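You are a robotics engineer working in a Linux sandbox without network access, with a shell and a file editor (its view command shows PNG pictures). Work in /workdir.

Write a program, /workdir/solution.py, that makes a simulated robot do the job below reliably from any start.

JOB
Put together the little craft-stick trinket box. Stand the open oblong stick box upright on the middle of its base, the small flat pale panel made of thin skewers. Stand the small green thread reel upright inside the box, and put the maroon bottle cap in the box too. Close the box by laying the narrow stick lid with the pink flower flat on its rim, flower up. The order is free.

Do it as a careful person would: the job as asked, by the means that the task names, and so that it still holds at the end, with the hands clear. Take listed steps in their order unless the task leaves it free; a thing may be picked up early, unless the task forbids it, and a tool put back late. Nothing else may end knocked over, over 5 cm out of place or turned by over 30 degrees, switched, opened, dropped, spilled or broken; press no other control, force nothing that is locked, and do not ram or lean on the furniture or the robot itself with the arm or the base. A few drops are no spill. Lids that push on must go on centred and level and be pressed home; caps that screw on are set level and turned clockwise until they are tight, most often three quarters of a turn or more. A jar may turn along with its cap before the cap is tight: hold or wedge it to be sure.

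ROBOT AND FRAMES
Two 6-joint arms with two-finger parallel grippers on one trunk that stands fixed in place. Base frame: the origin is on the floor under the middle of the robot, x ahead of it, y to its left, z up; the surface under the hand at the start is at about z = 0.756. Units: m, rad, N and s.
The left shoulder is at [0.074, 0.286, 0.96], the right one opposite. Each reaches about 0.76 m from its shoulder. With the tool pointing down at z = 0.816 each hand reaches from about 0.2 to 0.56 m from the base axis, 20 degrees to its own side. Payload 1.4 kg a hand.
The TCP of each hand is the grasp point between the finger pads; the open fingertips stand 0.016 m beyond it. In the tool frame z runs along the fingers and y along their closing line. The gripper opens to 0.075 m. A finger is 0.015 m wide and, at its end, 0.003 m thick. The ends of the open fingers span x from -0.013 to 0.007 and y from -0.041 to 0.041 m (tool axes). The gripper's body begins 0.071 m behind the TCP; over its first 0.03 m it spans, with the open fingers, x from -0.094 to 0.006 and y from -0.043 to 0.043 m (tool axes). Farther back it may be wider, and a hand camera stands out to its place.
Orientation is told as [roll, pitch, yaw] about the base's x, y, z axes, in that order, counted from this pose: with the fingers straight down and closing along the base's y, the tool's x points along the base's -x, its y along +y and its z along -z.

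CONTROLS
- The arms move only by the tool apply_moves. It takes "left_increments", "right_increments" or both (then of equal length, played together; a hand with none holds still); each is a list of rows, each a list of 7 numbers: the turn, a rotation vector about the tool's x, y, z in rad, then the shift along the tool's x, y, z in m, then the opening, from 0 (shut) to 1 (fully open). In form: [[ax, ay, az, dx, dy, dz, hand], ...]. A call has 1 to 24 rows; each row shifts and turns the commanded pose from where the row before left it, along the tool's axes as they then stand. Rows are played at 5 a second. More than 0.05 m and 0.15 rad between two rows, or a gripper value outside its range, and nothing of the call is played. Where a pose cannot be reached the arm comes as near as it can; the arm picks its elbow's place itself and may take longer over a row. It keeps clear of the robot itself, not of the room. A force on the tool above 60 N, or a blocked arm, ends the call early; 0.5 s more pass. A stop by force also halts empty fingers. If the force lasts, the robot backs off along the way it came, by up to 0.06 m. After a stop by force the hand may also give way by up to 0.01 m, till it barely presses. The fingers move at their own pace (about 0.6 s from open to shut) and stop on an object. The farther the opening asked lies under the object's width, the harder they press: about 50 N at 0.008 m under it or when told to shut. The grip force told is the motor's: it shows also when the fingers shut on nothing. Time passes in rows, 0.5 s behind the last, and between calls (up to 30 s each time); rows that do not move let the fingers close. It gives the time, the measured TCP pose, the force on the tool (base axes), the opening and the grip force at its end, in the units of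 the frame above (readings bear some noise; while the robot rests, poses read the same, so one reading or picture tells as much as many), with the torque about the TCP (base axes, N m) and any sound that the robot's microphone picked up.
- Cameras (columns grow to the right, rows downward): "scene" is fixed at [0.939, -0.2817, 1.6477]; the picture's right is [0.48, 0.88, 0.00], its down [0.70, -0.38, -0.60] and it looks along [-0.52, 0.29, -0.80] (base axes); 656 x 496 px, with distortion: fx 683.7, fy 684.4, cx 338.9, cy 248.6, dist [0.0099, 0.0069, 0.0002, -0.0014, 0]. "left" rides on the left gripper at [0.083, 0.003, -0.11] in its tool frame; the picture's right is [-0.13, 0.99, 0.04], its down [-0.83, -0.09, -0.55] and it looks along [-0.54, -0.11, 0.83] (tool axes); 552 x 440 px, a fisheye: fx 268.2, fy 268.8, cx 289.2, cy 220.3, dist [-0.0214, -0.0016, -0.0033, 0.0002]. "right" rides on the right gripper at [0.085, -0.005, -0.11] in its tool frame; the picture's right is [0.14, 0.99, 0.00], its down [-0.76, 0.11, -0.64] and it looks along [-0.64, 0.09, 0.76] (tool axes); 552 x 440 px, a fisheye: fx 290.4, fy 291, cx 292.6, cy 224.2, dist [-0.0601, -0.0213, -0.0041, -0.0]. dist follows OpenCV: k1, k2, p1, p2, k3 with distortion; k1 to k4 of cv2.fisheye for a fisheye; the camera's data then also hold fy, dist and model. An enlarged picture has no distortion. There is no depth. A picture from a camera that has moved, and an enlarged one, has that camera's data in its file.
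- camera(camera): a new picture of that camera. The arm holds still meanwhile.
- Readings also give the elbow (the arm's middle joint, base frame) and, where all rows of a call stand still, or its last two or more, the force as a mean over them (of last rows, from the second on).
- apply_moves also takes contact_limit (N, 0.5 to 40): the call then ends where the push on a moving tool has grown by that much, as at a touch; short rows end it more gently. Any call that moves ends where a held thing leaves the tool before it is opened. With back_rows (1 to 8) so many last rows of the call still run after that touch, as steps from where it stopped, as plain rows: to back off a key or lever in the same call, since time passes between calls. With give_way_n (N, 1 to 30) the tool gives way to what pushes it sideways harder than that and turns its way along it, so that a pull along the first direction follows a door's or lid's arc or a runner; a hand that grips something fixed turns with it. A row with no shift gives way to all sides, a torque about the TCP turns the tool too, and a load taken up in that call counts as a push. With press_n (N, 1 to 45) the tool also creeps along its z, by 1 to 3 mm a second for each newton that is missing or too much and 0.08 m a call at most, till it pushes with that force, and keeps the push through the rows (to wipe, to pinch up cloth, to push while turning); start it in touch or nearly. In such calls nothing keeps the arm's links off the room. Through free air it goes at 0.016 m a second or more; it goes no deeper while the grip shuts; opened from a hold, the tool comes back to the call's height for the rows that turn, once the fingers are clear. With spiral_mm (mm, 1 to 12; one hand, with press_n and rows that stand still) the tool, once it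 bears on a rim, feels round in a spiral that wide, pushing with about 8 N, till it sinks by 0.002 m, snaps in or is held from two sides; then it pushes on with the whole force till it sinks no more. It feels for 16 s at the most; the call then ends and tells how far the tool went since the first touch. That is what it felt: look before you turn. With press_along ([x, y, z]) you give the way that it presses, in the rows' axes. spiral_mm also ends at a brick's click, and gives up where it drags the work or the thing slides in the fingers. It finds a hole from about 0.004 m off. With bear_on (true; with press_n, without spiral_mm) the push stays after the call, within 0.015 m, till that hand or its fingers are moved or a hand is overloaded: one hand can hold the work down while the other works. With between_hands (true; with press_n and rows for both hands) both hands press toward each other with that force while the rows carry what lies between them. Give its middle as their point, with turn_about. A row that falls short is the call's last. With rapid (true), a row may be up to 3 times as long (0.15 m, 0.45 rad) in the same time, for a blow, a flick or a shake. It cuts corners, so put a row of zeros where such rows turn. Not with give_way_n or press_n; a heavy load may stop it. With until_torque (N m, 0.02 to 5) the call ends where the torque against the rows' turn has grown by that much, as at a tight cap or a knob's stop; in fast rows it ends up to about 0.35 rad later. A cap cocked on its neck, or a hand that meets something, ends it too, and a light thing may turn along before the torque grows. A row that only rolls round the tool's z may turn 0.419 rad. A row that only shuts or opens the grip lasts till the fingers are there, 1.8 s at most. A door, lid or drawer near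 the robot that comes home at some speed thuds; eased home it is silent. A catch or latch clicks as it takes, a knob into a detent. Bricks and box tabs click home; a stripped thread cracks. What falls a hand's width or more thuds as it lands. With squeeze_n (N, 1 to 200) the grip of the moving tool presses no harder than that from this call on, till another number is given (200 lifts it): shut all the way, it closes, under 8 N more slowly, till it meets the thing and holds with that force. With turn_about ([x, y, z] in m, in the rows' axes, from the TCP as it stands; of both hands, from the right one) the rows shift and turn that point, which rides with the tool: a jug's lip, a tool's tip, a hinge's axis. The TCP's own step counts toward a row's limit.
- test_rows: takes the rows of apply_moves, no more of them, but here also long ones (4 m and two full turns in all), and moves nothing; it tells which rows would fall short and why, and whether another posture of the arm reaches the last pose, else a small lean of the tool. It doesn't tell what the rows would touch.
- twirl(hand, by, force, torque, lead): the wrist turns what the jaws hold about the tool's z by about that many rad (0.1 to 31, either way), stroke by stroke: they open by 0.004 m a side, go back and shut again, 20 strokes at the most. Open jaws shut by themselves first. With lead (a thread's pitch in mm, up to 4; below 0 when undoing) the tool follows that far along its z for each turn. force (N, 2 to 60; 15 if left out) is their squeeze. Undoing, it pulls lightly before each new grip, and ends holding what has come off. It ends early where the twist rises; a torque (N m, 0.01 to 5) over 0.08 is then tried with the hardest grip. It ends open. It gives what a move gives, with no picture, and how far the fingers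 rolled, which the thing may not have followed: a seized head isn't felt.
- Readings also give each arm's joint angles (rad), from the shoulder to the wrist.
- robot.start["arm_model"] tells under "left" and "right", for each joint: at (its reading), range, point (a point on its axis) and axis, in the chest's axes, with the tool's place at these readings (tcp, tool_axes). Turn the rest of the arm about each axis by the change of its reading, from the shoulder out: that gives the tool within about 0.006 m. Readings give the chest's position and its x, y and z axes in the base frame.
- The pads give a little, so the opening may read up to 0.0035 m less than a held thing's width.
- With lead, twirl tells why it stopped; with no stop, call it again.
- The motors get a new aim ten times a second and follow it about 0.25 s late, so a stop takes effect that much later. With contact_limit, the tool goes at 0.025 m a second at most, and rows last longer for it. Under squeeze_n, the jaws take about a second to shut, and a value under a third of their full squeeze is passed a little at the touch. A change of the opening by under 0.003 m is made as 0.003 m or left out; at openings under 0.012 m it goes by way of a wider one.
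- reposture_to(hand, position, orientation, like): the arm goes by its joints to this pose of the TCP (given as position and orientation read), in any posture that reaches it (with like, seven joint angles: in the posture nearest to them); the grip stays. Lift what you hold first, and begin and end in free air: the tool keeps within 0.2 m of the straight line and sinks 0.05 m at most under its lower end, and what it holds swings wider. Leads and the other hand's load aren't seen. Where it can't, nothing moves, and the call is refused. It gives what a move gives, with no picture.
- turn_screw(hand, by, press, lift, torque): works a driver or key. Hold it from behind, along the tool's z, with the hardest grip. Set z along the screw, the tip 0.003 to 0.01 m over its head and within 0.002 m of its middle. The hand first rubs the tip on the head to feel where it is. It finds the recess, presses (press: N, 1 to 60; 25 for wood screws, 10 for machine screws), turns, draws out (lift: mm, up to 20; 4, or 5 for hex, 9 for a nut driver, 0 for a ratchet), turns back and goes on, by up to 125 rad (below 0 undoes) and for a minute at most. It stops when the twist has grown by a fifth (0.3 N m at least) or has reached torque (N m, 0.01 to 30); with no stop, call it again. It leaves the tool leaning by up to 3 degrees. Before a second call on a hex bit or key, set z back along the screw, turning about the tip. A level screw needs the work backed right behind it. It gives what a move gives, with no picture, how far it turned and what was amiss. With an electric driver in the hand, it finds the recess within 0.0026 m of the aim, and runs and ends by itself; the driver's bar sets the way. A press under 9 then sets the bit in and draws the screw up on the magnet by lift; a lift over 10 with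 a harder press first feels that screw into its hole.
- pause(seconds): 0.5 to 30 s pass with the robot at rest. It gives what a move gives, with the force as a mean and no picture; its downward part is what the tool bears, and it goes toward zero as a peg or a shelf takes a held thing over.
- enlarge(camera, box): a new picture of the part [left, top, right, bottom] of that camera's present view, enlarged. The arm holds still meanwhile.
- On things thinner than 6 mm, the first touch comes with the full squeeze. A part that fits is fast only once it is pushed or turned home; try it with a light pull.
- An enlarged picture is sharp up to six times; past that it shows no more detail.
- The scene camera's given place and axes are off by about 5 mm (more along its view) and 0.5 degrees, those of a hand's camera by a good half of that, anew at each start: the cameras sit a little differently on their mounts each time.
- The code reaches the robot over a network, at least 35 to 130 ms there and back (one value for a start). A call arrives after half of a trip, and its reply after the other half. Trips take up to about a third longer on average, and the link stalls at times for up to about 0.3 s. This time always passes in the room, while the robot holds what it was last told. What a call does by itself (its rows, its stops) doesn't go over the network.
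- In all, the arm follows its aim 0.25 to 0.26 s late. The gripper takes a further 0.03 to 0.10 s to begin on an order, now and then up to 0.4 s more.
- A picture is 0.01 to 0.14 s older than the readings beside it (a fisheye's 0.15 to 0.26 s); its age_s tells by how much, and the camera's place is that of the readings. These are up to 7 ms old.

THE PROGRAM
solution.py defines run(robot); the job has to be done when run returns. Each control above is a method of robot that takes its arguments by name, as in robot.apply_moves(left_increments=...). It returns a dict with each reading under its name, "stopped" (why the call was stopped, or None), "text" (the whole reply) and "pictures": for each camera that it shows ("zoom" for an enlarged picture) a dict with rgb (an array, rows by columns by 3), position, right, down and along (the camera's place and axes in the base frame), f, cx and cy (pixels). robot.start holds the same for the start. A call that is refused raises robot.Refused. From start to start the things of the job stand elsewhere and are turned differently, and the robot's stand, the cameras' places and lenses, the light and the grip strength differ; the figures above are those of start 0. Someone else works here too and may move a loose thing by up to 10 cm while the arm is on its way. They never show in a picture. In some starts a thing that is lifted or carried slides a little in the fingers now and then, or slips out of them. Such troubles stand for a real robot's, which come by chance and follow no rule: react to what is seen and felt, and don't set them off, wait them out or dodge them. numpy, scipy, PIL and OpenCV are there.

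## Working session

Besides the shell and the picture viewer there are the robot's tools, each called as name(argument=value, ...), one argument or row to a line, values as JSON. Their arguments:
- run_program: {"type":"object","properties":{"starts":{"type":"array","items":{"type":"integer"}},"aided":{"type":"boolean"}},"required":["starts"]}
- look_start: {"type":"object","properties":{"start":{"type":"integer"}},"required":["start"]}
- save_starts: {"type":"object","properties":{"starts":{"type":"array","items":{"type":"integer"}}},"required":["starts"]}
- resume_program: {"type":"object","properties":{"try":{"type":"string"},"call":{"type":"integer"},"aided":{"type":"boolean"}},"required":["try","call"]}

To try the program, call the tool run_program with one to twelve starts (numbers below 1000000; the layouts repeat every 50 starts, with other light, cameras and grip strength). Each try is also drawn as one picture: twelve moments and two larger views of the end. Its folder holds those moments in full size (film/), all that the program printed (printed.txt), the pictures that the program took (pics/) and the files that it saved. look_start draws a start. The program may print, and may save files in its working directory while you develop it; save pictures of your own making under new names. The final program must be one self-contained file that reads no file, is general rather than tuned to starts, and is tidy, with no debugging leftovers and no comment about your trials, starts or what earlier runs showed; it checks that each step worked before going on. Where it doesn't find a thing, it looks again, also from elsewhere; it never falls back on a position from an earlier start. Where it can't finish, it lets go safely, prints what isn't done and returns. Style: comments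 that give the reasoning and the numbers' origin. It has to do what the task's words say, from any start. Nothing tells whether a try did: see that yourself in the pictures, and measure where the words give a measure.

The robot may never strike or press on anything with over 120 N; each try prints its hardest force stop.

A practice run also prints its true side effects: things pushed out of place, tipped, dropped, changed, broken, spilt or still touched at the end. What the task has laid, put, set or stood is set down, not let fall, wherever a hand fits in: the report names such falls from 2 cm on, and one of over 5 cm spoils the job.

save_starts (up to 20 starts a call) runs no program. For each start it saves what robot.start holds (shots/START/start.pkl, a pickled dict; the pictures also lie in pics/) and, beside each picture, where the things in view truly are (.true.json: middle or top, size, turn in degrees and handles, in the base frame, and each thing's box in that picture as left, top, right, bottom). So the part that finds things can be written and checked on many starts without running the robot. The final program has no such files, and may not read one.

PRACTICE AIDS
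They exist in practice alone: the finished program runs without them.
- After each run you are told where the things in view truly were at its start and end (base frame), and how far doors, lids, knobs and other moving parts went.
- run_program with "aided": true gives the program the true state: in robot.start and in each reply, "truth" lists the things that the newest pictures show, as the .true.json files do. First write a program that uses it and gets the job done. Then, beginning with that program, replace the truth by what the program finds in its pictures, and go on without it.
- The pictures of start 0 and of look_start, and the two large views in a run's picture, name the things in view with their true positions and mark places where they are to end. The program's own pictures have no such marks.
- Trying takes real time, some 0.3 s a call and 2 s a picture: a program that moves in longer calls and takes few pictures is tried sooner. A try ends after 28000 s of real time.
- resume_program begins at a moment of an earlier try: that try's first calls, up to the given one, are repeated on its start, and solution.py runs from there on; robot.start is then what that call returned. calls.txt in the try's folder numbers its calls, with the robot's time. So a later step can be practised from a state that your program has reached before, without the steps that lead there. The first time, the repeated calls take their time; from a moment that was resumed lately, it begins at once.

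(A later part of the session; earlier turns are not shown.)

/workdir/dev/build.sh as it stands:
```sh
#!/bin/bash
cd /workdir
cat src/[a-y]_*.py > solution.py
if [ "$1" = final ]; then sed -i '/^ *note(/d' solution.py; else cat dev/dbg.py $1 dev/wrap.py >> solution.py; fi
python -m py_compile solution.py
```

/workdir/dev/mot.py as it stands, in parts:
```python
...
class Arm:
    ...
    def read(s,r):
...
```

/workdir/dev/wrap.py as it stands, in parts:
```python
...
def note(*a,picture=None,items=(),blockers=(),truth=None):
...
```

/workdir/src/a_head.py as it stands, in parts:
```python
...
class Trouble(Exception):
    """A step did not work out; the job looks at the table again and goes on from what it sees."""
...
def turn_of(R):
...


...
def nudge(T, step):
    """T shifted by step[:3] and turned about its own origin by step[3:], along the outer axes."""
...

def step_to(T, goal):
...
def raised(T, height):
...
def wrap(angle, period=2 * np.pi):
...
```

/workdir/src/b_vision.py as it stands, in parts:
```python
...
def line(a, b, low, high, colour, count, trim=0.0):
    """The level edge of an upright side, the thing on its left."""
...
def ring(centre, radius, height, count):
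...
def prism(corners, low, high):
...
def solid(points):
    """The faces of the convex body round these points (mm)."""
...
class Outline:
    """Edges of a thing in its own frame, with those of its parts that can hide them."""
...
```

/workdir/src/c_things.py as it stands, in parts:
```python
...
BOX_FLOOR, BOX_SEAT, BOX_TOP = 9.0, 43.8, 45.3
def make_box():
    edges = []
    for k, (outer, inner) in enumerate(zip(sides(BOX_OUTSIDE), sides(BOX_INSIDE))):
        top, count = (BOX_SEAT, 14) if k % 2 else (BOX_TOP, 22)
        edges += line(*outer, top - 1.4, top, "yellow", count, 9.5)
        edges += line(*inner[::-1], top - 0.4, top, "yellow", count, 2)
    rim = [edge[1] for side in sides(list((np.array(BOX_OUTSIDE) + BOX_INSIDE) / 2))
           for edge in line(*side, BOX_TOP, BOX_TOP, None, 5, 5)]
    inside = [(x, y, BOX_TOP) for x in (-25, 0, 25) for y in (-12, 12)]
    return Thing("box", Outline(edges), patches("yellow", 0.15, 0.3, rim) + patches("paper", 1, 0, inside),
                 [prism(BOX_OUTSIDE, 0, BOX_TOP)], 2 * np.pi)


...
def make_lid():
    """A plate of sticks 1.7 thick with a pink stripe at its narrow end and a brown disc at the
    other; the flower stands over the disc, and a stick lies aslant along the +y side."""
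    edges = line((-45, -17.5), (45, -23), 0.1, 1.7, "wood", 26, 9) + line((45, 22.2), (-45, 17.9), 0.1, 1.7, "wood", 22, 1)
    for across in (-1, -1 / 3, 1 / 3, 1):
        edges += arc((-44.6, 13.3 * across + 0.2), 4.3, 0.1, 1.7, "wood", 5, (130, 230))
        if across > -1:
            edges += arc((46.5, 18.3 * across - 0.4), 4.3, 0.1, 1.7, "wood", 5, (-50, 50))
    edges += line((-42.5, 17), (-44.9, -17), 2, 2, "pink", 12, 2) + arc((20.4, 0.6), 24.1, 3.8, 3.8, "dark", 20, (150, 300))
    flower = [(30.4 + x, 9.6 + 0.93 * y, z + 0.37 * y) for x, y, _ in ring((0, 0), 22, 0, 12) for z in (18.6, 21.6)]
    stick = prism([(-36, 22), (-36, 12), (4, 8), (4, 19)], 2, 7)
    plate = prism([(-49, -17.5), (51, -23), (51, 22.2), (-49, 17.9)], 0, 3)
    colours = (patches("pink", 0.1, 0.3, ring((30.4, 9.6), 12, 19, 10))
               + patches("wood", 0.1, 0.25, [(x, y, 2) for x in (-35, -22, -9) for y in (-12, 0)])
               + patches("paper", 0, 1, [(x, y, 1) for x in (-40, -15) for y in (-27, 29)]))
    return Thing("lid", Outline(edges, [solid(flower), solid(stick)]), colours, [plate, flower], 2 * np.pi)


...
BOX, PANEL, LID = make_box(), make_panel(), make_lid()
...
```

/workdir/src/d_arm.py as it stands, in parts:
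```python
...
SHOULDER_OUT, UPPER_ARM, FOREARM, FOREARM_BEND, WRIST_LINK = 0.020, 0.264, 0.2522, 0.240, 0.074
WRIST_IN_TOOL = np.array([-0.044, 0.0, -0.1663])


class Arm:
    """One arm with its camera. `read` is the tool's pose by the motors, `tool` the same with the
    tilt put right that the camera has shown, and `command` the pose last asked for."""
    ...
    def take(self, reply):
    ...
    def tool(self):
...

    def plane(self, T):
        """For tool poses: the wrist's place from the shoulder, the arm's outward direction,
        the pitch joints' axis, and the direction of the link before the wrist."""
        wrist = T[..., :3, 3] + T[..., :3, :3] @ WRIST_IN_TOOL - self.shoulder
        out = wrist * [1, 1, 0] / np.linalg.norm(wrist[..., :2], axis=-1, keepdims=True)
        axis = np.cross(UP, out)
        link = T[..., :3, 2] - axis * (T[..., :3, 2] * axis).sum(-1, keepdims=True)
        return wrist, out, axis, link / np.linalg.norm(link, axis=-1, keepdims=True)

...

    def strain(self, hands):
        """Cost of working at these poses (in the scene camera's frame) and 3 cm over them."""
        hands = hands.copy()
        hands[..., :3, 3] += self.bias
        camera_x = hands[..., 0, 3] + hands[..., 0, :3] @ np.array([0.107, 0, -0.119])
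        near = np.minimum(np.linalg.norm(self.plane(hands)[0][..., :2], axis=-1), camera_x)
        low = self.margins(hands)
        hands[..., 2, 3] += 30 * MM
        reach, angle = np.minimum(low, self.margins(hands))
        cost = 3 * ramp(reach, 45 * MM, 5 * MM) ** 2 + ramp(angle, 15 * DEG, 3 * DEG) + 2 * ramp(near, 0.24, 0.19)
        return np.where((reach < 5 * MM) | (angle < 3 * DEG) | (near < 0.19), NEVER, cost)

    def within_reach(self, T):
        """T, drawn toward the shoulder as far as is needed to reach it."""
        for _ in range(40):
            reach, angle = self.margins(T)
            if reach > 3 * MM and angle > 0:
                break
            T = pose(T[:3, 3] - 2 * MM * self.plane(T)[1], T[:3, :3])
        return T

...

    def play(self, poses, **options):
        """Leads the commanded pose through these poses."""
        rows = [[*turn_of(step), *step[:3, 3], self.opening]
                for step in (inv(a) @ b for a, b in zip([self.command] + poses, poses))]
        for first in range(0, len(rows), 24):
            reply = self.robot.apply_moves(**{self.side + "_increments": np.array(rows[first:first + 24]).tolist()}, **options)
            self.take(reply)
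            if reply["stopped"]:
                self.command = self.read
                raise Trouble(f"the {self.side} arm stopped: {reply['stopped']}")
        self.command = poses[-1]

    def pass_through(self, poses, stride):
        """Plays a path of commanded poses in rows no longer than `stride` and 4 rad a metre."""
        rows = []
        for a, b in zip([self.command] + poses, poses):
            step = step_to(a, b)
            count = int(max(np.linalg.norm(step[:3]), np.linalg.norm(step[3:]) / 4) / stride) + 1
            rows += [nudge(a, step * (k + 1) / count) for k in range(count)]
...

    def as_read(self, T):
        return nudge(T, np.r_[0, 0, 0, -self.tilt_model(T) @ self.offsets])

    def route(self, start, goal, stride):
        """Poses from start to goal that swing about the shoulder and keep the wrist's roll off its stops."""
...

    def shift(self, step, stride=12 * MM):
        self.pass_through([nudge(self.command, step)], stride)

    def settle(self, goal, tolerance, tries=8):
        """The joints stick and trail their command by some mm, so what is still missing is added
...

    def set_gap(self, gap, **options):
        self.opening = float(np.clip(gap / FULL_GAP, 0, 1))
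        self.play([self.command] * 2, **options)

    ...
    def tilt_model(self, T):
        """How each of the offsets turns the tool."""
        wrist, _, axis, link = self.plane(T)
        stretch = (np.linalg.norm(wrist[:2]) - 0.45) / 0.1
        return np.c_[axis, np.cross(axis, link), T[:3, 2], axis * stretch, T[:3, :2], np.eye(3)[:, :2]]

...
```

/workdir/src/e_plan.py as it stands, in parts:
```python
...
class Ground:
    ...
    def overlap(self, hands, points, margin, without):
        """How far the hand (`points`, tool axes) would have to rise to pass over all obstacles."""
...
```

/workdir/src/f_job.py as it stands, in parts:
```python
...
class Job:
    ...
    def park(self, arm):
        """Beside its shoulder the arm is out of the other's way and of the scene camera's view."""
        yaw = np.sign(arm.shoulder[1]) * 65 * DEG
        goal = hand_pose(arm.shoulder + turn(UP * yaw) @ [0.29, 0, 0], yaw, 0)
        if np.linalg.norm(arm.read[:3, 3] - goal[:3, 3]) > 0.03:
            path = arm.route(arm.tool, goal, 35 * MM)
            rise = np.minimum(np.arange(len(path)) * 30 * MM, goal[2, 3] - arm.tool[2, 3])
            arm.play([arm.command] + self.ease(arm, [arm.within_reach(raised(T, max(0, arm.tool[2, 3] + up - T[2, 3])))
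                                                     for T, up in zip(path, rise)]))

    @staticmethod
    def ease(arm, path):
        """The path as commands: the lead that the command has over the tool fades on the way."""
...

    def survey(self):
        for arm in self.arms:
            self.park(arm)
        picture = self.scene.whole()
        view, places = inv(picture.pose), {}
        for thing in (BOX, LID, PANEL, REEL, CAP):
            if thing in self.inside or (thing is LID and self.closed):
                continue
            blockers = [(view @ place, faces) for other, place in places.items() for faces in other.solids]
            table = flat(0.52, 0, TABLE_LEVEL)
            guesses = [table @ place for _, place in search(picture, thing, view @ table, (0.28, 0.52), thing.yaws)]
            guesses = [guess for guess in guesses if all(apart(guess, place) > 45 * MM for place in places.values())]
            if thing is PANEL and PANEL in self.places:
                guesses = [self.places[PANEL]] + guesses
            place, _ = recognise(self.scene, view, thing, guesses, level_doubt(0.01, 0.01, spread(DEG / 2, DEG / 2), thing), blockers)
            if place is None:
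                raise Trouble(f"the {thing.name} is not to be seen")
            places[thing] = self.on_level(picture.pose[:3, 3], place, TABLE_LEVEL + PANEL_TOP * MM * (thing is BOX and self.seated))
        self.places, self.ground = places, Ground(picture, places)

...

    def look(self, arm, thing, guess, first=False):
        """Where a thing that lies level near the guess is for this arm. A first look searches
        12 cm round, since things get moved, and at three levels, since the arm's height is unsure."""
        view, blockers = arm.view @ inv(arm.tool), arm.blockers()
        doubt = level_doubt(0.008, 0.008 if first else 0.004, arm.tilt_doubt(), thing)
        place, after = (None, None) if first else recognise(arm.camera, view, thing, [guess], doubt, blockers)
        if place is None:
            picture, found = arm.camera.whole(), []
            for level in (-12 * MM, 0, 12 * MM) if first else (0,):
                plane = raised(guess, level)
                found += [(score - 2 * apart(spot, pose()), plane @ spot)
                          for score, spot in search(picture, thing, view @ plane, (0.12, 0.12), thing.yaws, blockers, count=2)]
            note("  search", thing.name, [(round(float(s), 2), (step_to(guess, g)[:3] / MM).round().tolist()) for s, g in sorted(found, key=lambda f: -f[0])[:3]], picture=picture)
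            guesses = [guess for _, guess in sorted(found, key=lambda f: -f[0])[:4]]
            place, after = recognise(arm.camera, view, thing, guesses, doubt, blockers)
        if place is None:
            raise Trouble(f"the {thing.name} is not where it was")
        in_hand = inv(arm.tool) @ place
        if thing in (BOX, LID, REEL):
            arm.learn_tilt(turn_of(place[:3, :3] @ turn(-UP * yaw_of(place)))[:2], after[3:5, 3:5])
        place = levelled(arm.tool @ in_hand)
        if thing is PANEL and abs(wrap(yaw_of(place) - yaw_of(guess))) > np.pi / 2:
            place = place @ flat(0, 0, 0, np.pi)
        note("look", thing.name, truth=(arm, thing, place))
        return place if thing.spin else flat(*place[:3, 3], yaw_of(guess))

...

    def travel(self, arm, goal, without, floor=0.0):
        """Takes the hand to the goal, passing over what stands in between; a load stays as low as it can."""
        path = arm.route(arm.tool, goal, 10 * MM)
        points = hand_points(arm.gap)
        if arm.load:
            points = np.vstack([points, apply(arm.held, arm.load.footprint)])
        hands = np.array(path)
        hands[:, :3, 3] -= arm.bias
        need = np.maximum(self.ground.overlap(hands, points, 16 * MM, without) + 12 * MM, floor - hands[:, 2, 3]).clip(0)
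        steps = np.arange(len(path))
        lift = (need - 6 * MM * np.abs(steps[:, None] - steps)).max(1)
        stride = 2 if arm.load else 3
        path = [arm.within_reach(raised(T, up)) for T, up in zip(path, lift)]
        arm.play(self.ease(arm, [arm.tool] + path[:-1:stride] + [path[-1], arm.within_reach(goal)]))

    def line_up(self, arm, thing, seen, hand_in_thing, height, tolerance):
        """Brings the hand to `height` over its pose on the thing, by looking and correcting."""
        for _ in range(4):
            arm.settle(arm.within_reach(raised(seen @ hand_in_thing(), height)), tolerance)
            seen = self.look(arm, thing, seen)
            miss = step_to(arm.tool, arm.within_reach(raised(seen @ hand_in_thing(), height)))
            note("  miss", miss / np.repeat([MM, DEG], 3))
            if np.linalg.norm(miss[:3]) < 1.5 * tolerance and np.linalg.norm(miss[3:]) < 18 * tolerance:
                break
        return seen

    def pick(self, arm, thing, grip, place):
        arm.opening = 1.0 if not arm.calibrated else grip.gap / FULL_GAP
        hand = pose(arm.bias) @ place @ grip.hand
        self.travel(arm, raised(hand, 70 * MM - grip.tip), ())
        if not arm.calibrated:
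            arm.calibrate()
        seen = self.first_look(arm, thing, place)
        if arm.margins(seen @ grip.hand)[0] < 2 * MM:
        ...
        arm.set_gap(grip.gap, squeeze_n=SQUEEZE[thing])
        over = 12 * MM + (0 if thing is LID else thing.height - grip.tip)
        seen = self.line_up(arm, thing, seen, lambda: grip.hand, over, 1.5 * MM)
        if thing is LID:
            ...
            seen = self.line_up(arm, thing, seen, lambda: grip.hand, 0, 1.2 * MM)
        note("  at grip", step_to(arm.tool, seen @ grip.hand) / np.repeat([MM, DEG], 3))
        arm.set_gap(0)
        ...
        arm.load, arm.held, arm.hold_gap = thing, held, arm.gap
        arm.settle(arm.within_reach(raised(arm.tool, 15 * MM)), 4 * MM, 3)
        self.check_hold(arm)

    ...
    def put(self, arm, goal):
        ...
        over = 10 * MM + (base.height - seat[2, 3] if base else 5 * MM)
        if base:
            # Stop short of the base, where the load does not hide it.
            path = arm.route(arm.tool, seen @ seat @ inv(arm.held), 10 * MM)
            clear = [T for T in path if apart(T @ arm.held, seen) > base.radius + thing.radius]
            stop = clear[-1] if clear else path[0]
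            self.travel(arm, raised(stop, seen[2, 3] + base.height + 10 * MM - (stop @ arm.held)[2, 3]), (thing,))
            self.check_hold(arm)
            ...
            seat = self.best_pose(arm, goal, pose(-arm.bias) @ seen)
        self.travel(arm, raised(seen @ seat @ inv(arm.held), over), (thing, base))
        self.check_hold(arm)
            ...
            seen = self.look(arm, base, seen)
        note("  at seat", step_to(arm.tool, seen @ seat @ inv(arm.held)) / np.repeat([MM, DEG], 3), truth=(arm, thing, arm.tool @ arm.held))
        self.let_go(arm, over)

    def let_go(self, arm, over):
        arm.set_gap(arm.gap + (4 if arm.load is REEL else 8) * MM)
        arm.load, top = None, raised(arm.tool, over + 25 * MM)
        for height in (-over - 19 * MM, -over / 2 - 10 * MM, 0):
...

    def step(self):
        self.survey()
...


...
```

View /workdir/dev/a.png

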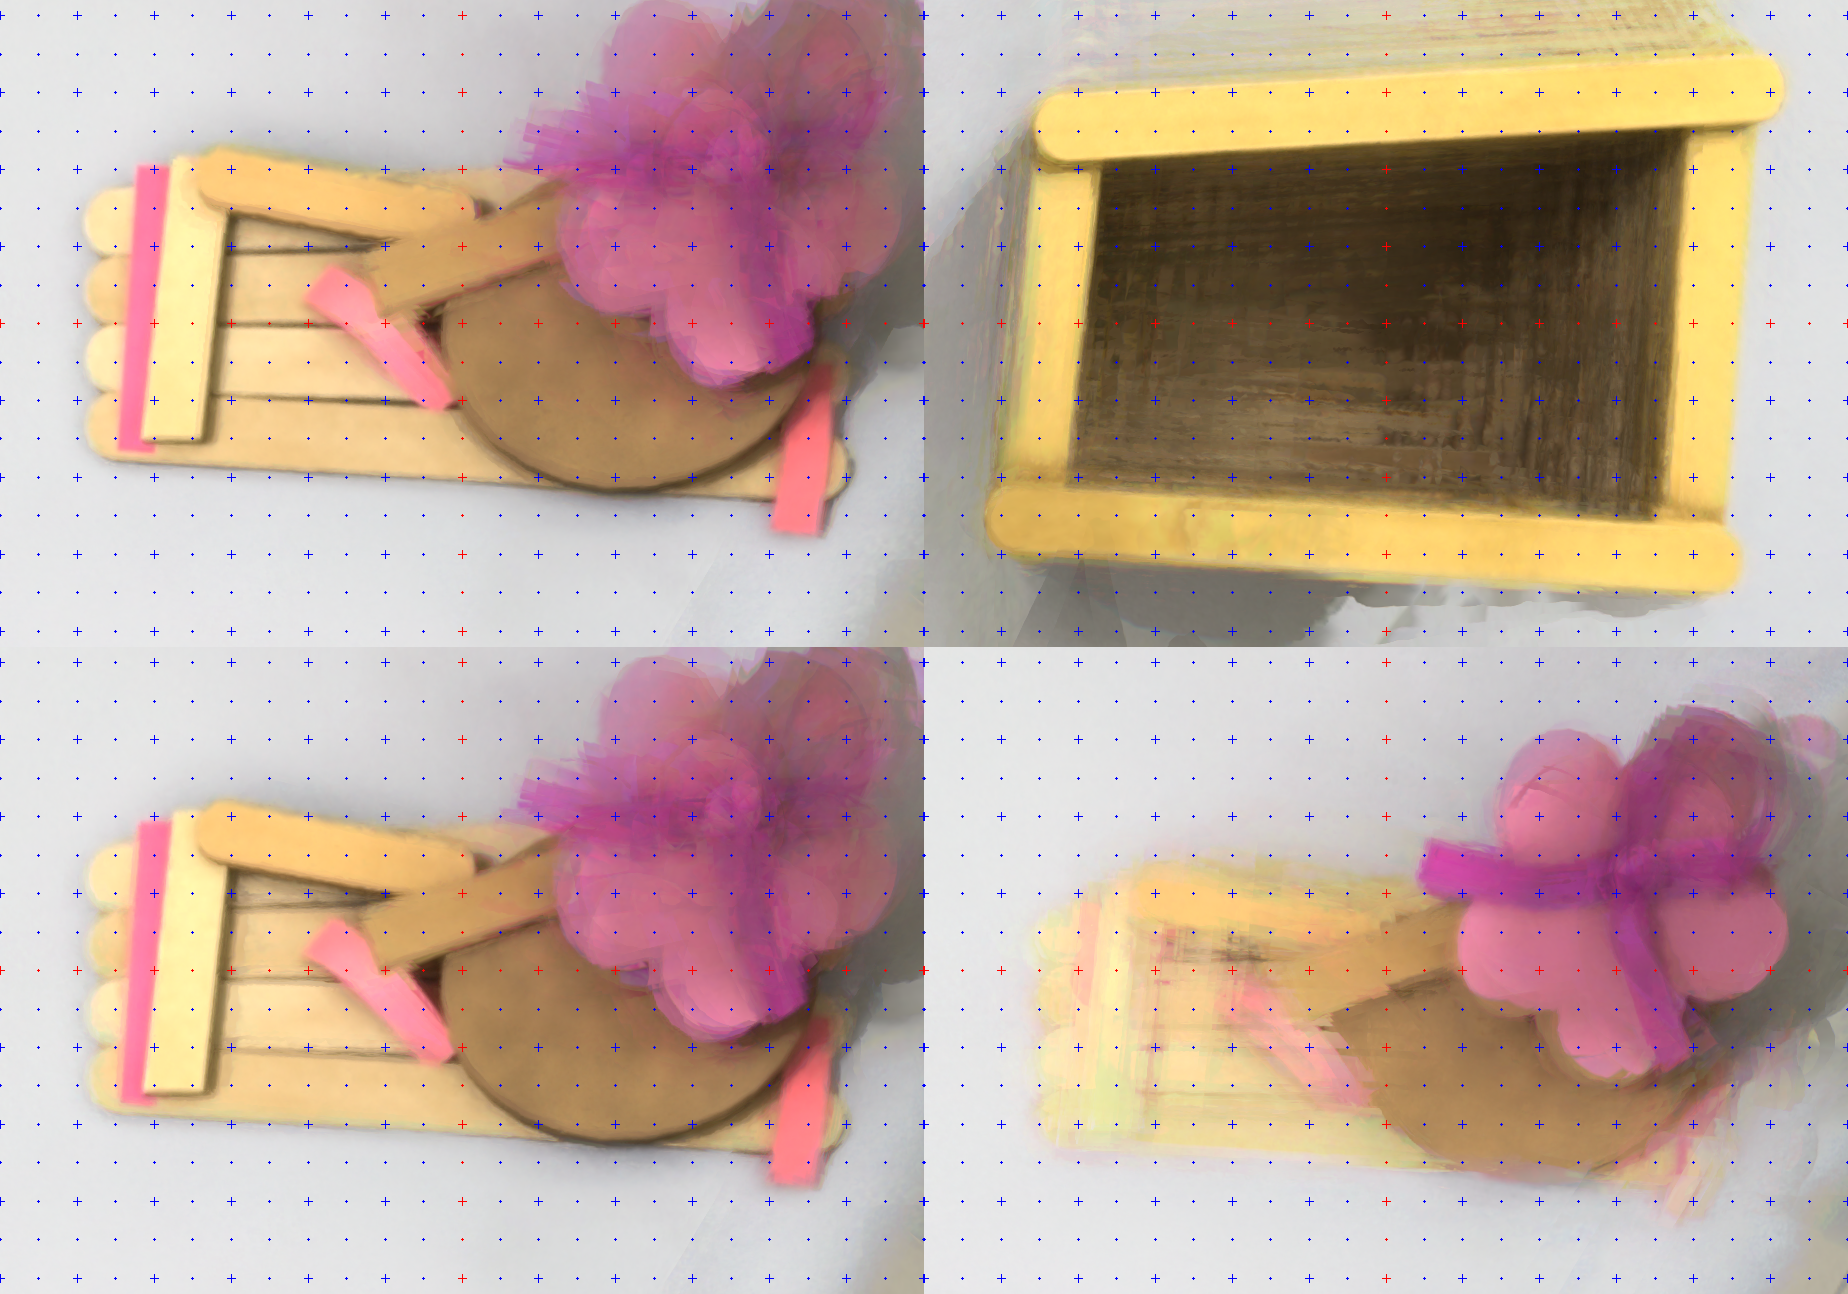

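```bash
cd /workdir; python - <<'E'
s=open('src/c_things.py').read()
s=s.replace("""    rim = [edge[1]""","""    for x, y in ((-41.0, 25.3), (47.3, 30.3), (-47.5, -25.6), (41.7, -30.5)):
        edges += arc((x, y), 4.5, BOX_TOP - 1.4, BOX_TOP, "yellow", 5, np.array([-50, 50]) + 180 * (x < 0))
    rim = [edge[1]""")
s=s.replace("""    edges += line((-42.5, 17), (-44.9, -17), 2, 2, "pink", 12, 2) + arc((20.4, 0.6), 24.1, 3.8, 3.8, "dark", 20, (150, 300))
    flower = [(30.4 + x, 9.6 + 0.93 * y, z + 0.37 * y) for x, y, _ in ring((0, 0), 22, 0, 12) for z in (18.6, 21.6)]
""","""    edges += arc((20.8, 1.8), 24.6, 3.8, 3.8, "dark", 10, (210, 300))
    # The pink strips still show when the lid is over the box, where wood on wood does not.
    for a, b, height, count in (((-42.2, 20.4), (-44.5, -16.4), 2.3, 14), ((-41.5, -15.5), (-37.8, 19.5), 3.3, 14),
                                ((-37.9, 20.4), (-42.2, 20.4), 2.3, 3), ((-44.5, -16.5), (-40.5, -16.7), 2.3, 3),
                                ((-20.6, 3.2), (-4.4, -11), 2.5, 8), ((-17.1, 7.4), (-20.6, 3.2), 2.5, 4),
                                ((42.6, -12.6), (40.3, -26.9), 2.3, 6), ((40.3, -27.2), (46.8, -27.5), 2.3, 4),
                                ((46.8, -27.5), (47.8, -12), 2.3, 6)):
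        edges += line(a, b, height, height, "pink", count, 1.2)
    flower = [(30.4 + x, 9.6 + 0.93 * y, z + 0.37 * y) for x, y, _ in ring((0, 0), 22, 0, 12) for z in (18.6, 21.6)]
""")
s=s.replace("Outline(edges, [solid(flower), solid(stick)])","Outline(edges, [solid(flower + [(4, 13, 18), (52, 30, 20)]), solid(stick)])")
s=s.replace("plate = prism([(-49, -17.5), (51, -23), (51, 22.2), (-49, 17.9)], 0, 3)","plate = prism([(-49, -17.5), (51, -24), (51, 22.2), (-49, 20.5)], 0, 3)")
open('src/c_things.py','w').write(s)

s=open('src/d_arm.py').read()
old=s[s.index("    def plane(self, T):"):s.index("    def strain(self")]
new='''    def posture(self, T):
        """For tool poses: the wrist's place from the shoulder, the arm's outward direction, the
        pitch joints' axis, the direction of the link before the wrist, the distance that upper
        arm and forearm span, and the forearm's angle from the vertical."""
        wrist = T[..., :3, 3] + T[..., :3, :3] @ WRIST_IN_TOOL - self.shoulder
        out = wrist * [1, 1, 0] / np.linalg.norm(wrist[..., :2], axis=-1, keepdims=True)
        axis = np.cross(UP, out)
        link = T[..., :3, 2] - axis * (T[..., :3, 2] * axis).sum(-1, keepdims=True)
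        link /= np.linalg.norm(link, axis=-1, keepdims=True)
        span = wrist - WRIST_LINK * link - SHOULDER_OUT * out
        length = np.linalg.norm(span, axis=-1)
        bend = np.arccos(((FOREARM ** 2 + length ** 2 - UPPER_ARM ** 2) / (2 * FOREARM * length)).clip(-1, 0.998))
        return wrist, out, axis, link, length, np.arctan2((span * out).sum(-1), span[..., 2]) + bend

    def jacobian(self, T):
        """How each of the six joints shifts and turns the tool."""
        wrist, out, axis, link, _, forearm = self.posture(T)
        fourth = wrist - WRIST_LINK * link
        elbow = fourth - FOREARM * (out * np.sin(forearm) + UP * np.cos(forearm))
        axes = np.array([UP, axis, axis, axis, np.cross(axis, link), T[:3, 2]])
        levers = T[:3, 3] - self.shoulder - np.array([0 * out, SHOULDER_OUT * out, elbow, fourth, wrist, wrist])
        return np.c_[np.cross(axes, levers), axes].T

    def margins(self, T):
        """The reach that is left (m), and the angle left to the nearest stop of a wrist joint."""
        _, out, axis, link, length, forearm = self.posture(T)
        pitch = wrap(np.arctan2((link * out).sum(-1), link[..., 2]) - forearm - FOREARM_BEND)
        unrolled = np.cross(axis, link)
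        roll = np.arctan2((unrolled * T[..., :3, 1]).sum(-1), (unrolled * T[..., :3, 0]).sum(-1))
        return UPPER_ARM + FOREARM - length, np.minimum(88 * DEG - np.abs(pitch), 118 * DEG - np.abs(roll))

'''
s=s.replace(old,new).replace("self.plane(hands)","self.posture(hands)").replace("self.plane(T)[1]","self.posture(T)[1]")
s=s.replace("wrist, _, axis, link = self.plane(T)","wrist, _, axis, link, _, _ = self.posture(T)")
s=s.replace("""WRIST_IN_TOOL = np.array([-0.044, 0.0, -0.1663])
""","""WRIST_IN_TOOL = np.array([-0.044, 0.0, -0.1663])
# Measured by stepping each joint to and fro (rad): friction makes it trail its command by SLACK,
# and the arm's weight adds SAG.
SLACK, SAG = np.array([4, 12.5, 3, 2, 6, 6]) * 1e-3, np.array([0, 3.5, 2, 0, 0, 0]) * 1e-3
""")
old=s[s.index("    def play(self"):s.index("    def as_read(self")]
new='''    def play(self, poses, **options):
        """Leads the commanded pose through these poses, one a row where the rows' limits allow."""
        rows = []
        for pose_ in poses:
            start, step = self.command, step_to(self.command, pose_)
            count = int(max(np.linalg.norm(step[:3]) / 0.045, np.linalg.norm(step[3:]) / 0.14)) + 1
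            for k in range(count):
                after = nudge(start, step * (k + 1) / count)
                row, self.command = inv(self.command) @ after, after
                rows.append([*turn_of(row), *row[:3, 3], self.opening])
        for first in range(0, len(rows), 24):
            reply = self.robot.apply_moves(**{self.side + "_increments": np.array(rows[first:first + 24]).tolist()}, **options)
            self.take(reply)
            if reply["stopped"]:
                self.command = self.read
                raise Trouble(f"the {self.side} arm stopped: {reply['stopped']}")

'''
s=s.replace(old,new)
old=s[s.index("    def shift(self"):s.index("    def set_gap(self")]
new='''    def lead(self):
        """By how much each joint's command is ahead of it, apart from the sag."""
        return np.linalg.solve(self.jacobian(self.read), step_to(self.read, self.command)) + SAG

    def glide(self, path):
        """Follows a path, with each joint's command ahead by its slack in the way that it turns."""
        lead, last, commands = self.lead(), self.tool, []
        for T in path:
            jacobian = self.jacobian(T)
            lead = np.clip(lead + 2 * np.linalg.solve(jacobian, step_to(last, T)), -SLACK, SLACK)
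            commands.append(nudge(self.as_read(T), jacobian @ (lead - SAG)))
            last = T
        self.play(commands)

    def correct(self, goal):
        """One short step to the goal. A joint that has to turn back gets its slack taken up; one
        that is nearly right is left alone, since it would stick and then jump by a mm or two."""
        jacobian, miss = self.jacobian(self.read), step_to(self.tool, goal)
        want = np.linalg.solve(jacobian, miss)
        want[3:] *= np.abs(want[3:]) > 0.35 * DEG
        want[:3] = np.linalg.solve(jacobian[:3, :3], miss[:3] - jacobian[:3, 3:] @ want[3:])
        want[0] *= abs(want[0]) > 1e-3
        lead = self.lead()
        lead = np.where(want * lead < 0, 0.6 * SLACK * np.sign(want), lead)
        # Against something in the way the lead would grow without end; 20 mrad more is some 15 N.
        command = nudge(self.read, jacobian @ (want + lead.clip(-SLACK - 0.02, SLACK + 0.02) - SAG))
        step = step_to(self.command, command)
        count = int(np.linalg.norm(miss[:3]) / (6 * MM)) + 1
        self.play([nudge(self.command, step * (k + 1) / count) for k in range(count)])

    def pressure(self):
        """How far the command lies below the tool, beyond what friction accounts for (about 1.3 N a mm)."""
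        lead = self.lead()
        return -self.jacobian(self.read)[2] @ (lead - lead.clip(-SLACK, SLACK))

'''
s=s.replace(old,new)
open('src/d_arm.py','w').write(s)

s=open('src/f_job.py').read()
old=s[s.index("            path = arm.route(arm.tool, goal, 35 * MM)"):s.index("    def survey(self)")]
new='''            path = arm.route(arm.tool, goal, 35 * MM)
            rise = np.minimum(np.arange(len(path)) * 30 * MM, goal[2, 3] - arm.tool[2, 3])
            arm.glide([arm.within_reach(raised(T, max(0, arm.tool[2, 3] + up - T[2, 3]))) for T, up in zip(path, rise)])

'''
s=s.replace(old,new)
s=s.replace("arm.play(self.ease(arm, [arm.tool] + path[:-1:stride] + [path[-1], arm.within_reach(goal)]))","arm.glide(path[:-1:stride] + [path[-1], arm.within_reach(goal)])")
old=s[s.index("    def line_up(self"):s.index("    def pick(self")]
new='''    def lower(self, arm, thing, seen, hand, end, tight, tolerance):
        """Lowers the hand to `end` over its pose `hand` on a thing, in steps that also correct
        what the camera shows to be off. Below the height `tight` it goes on only while it is
        lined up within the tolerance. An end below zero means: until it touches."""
        blind = 0
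        for count in range(40):
            miss = step_to(arm.tool, seen @ hand)
            height = -miss[2]
            off = max(np.linalg.norm(miss[:2]), np.linalg.norm(miss[3:]) / 15) / tolerance
            note("  miss", miss / np.repeat([MM, DEG], 3), "press", round(arm.pressure() / MM, 1), "lead", arm.lead() * 1e3)
            if arm.pressure() > 4.5 * MM and height < tight or height < end + 0.8 * MM and (off < 1.5 or end < 0 or count > 25):
                return seen, height
            if height > tight + 6 * MM:
                to = max(tight + 3 * MM, height - 20 * MM)
            elif off < 1 + count / 20:
                to = max(end, height - (6 if height > 7 * MM else 3) * MM)
            else:
                to = max(end, height - 0.5 * MM, tight * (height > tight - 2 * MM))
            arm.correct(arm.within_reach(raised(seen @ hand, to)))
            if thing and blind < 2:
                fresh = self.look(arm, thing, seen, needed=height > tight + 6 * MM)
                seen, blind = (seen, blind + 1) if fresh is None else (fresh, 0)
        raise Trouble("the hand does not get lined up")

'''
s=s.replace(old,new)
old=s[s.index("        over = 12 * MM + (0 if thing"):s.index("        note(\"  at grip\"")]
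new='''        tight = 5 * MM + (5 * MM if thing is LID else thing.height - grip.tip)
        seen, height = self.lower(arm, thing, seen, grip.hand, -5 * MM if thing is LID else 0, tight, 2 * MM)
'''
s=s.replace(old,new)
s=s.replace("        arm.settle(arm.within_reach(raised(arm.tool, 15 * MM)), 4 * MM, 3)\n","        arm.glide([arm.within_reach(raised(arm.tool, up * MM)) for up in (3, 9, 18)])\n")
old=s[s.index("        if base:\n            seen = self.line_up"):s.index("        note(\"  at seat\"")]
new='''        seen, height = self.lower(arm, base, seen, seat @ inv(arm.held), -8 * MM, over - 6 * MM, (1.2 if base is BOX else 2.5) * MM)
'''
s=s.replace(old,new)
old=s[s.index("        arm.load, top = None"):s.index("    def step(self)")]
new='''        arm.load, start = None, arm.tool
        for up in np.arange(4 * MM, over + 5 * MM, 8 * MM):
            arm.correct(arm.within_reach(raised(start, up)))
        arm.glide([arm.within_reach(raised(start, over + 25 * MM))])

'''
s=s.replace(old,new)
s=s.replace("def look(self, arm, thing, guess, first=False):","def look(self, arm, thing, guess, first=False, needed=True):")
s=s.replace("""        if place is None:
            picture, found""","""        if place is None and not needed:
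            return None
        if place is None:
            picture, found""")
s=s.replace("self.travel(arm, raised(stop, seen[2, 3] + base.height + 10 * MM - (stop @ arm.held)[2, 3]), (thing,))","self.travel(arm, raised(stop, seen[2, 3] + 20 * MM - (stop @ arm.held)[2, 3]), (thing,), land=False)")
s=s.replace("def travel(self, arm, goal, without, floor=0.0):","def travel(self, arm, goal, without, land=True):")
s=s.replace("need = np.maximum(self.ground.overlap(hands, points, 16 * MM, without) + 12 * MM, floor - hands[:, 2, 3]).clip(0)","need = (self.ground.overlap(hands, points, 16 * MM, without) + 12 * MM).clip(0)")
s=s.replace("arm.glide(path[:-1:stride] + [path[-1], arm.within_reach(goal)])","arm.glide(path[:-1:stride] + path[-1:] + [arm.within_reach(goal)] * land)")
s=s.replace("self.travel(arm, raised(seen @ seat @ inv(arm.held), over), (thing, base))","self.travel(arm, raised(seen @ seat @ inv(arm.held), over), (thing,))")
s=s.replace("> base.radius + thing.radius]","> base.radius + thing.radius + 20 * MM]")
open('src/f_job.py','w').write(s)
E
dev/build.sh
```

```text
(no output)
```

run_program(
  starts=[8,7],
  aided=true,
)

```text
start 8: the program ran to its end; ended at 58 s after 50 calls; force stops 0; side effects: stick box is still touched; picture: runs/011_start8/film.png
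truly, at the start (base frame, m): stick box middle [0.492, -0.031, 0.78], turned 8.0 degrees; middle of the skewer panel, across the skewers top [0.5, 0.082, 0.765], turned -81.0 degrees; green thread reel middle [0.515, 0.272, 0.768], turned 75.0 degrees; stick box top [0.493, -0.033, 0.767], turned 12.0 degrees; maroon bottle cap middle [0.475, 0.33, 0.764], turned 24.0 degrees; flower lid middle [0.344, -0.008, 0.771], turned -76.0 degrees; peg lever middle [0.347, 0.242, 0.768], turned to -0.0 degrees (shut 0.0, open 16.0); clamping peg middle [0.346, 0.249, 0.761], turned -84.0 degrees; skewer panel middle [0.5, 0.082, 0.761], turned -81.0 degrees; pen stand with a star middle [0.642, 0.213, 0.799], turned -136.0 degrees
truly, at the end (base frame, m): stick box middle [0.494, 0.028, 0.785], turned 3.0 degrees; middle of the skewer panel, across the skewers top [0.5, 0.082, 0.765], turned -81.0 degrees; green thread reel middle [0.515, 0.272, 0.768], turned 75.0 degrees; stick box top [0.494, 0.027, 0.771], turned 8.0 degrees; maroon bottle cap middle [0.475, 0.33, 0.764], turned 24.0 degrees; flower lid middle [0.344, -0.008, 0.771], turned -76.0 degrees; skewer panel middle [0.5, 0.082, 0.761], turned -81.0 degrees; pen stand with a star middle [0.642, 0.213, 0.799], turned -136.0 degrees; peg lever middle [0.347, 0.242, 0.768], turned to -0.0 degrees (shut 0.0, open 16.0); clamping peg middle [0.346, 0.249, 0.761], turned -84.0 degrees; square stick pot middle [0.731, 0.118, 0.781], turned -127.0 degrees; wood chip middle [0.692, -0.144, 0.836], turned -109.0 degrees; green turf mat middle [0.805, -0.098, 0.831], turned -84.0 degrees; braided stick pot middle [0.738, 0.275, 0.884], turned -74.0 degrees; small brown stand middle [0.793, 0.232, 0.795], turned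 -106.0 degrees; olive lattice basket middle [0.787, 0.239, 0.855], turned -106.0 degrees
truly, parts that move: peg lever turns from 0 (shut) to 16 (open) degrees: -0 at the start, -0 to -0 on the way, -0 at the end
the box has been moved
the left arm stopped: stopped in row 6 (left hand): the held thing left the tool; the commanded pose is now the measured one

start 7: the program ran to its end; ended at 199 s after 213 calls; force stops 0; side effects: reel green is still touched; stick box is still touched; picture: runs/011_start7/film.png
truly, at the start (base frame, m): stick box middle [0.498, -0.201, 0.774], turned -61.0 degrees; middle of the skewer panel, across the skewers top [0.513, -0.01, 0.758], turned 139.0 degrees; green thread reel middle [0.552, 0.2, 0.761], turned -28.0 degrees; stick box top [0.496, -0.202, 0.76], turned -57.0 degrees; maroon bottle cap middle [0.547, 0.324, 0.757], turned -65.0 degrees; flower lid middle [0.369, -0.16, 0.764], turned 112.0 degrees; peg lever middle [0.432, 0.097, 0.762], turned to -0.0 degrees (shut 0.0, open 16.0); clamping peg middle [0.433, 0.103, 0.755], turned -97.0 degrees; skewer panel middle [0.513, -0.01, 0.755], turned 139.0 degrees
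truly, at the end (base frame, m): stick box middle [0.177, 0.546, 0.967], turned 63.0 degrees; middle of the skewer panel, across the skewers top [0.513, -0.01, 0.758], turned 139.0 degrees; green thread reel middle [0.186, 0.561, 0.96], turned 36.0 degrees; stick box top [0.178, 0.541, 0.954], turned 67.0 degrees; maroon bottle cap middle [0.17, 0.531, 0.965], turned 91.0 degrees; flower lid middle [0.369, -0.16, 0.764], turned 112.0 degrees
truly, parts that move: peg lever turns from 0 (shut) to 16 (open) degrees: -0 at the start, -0 to -0 on the way, -0 at the end
the box is not to be seen
the box is not to be seen
the box is not to be seen
the box is not to be seen
the box is not to be seen
```

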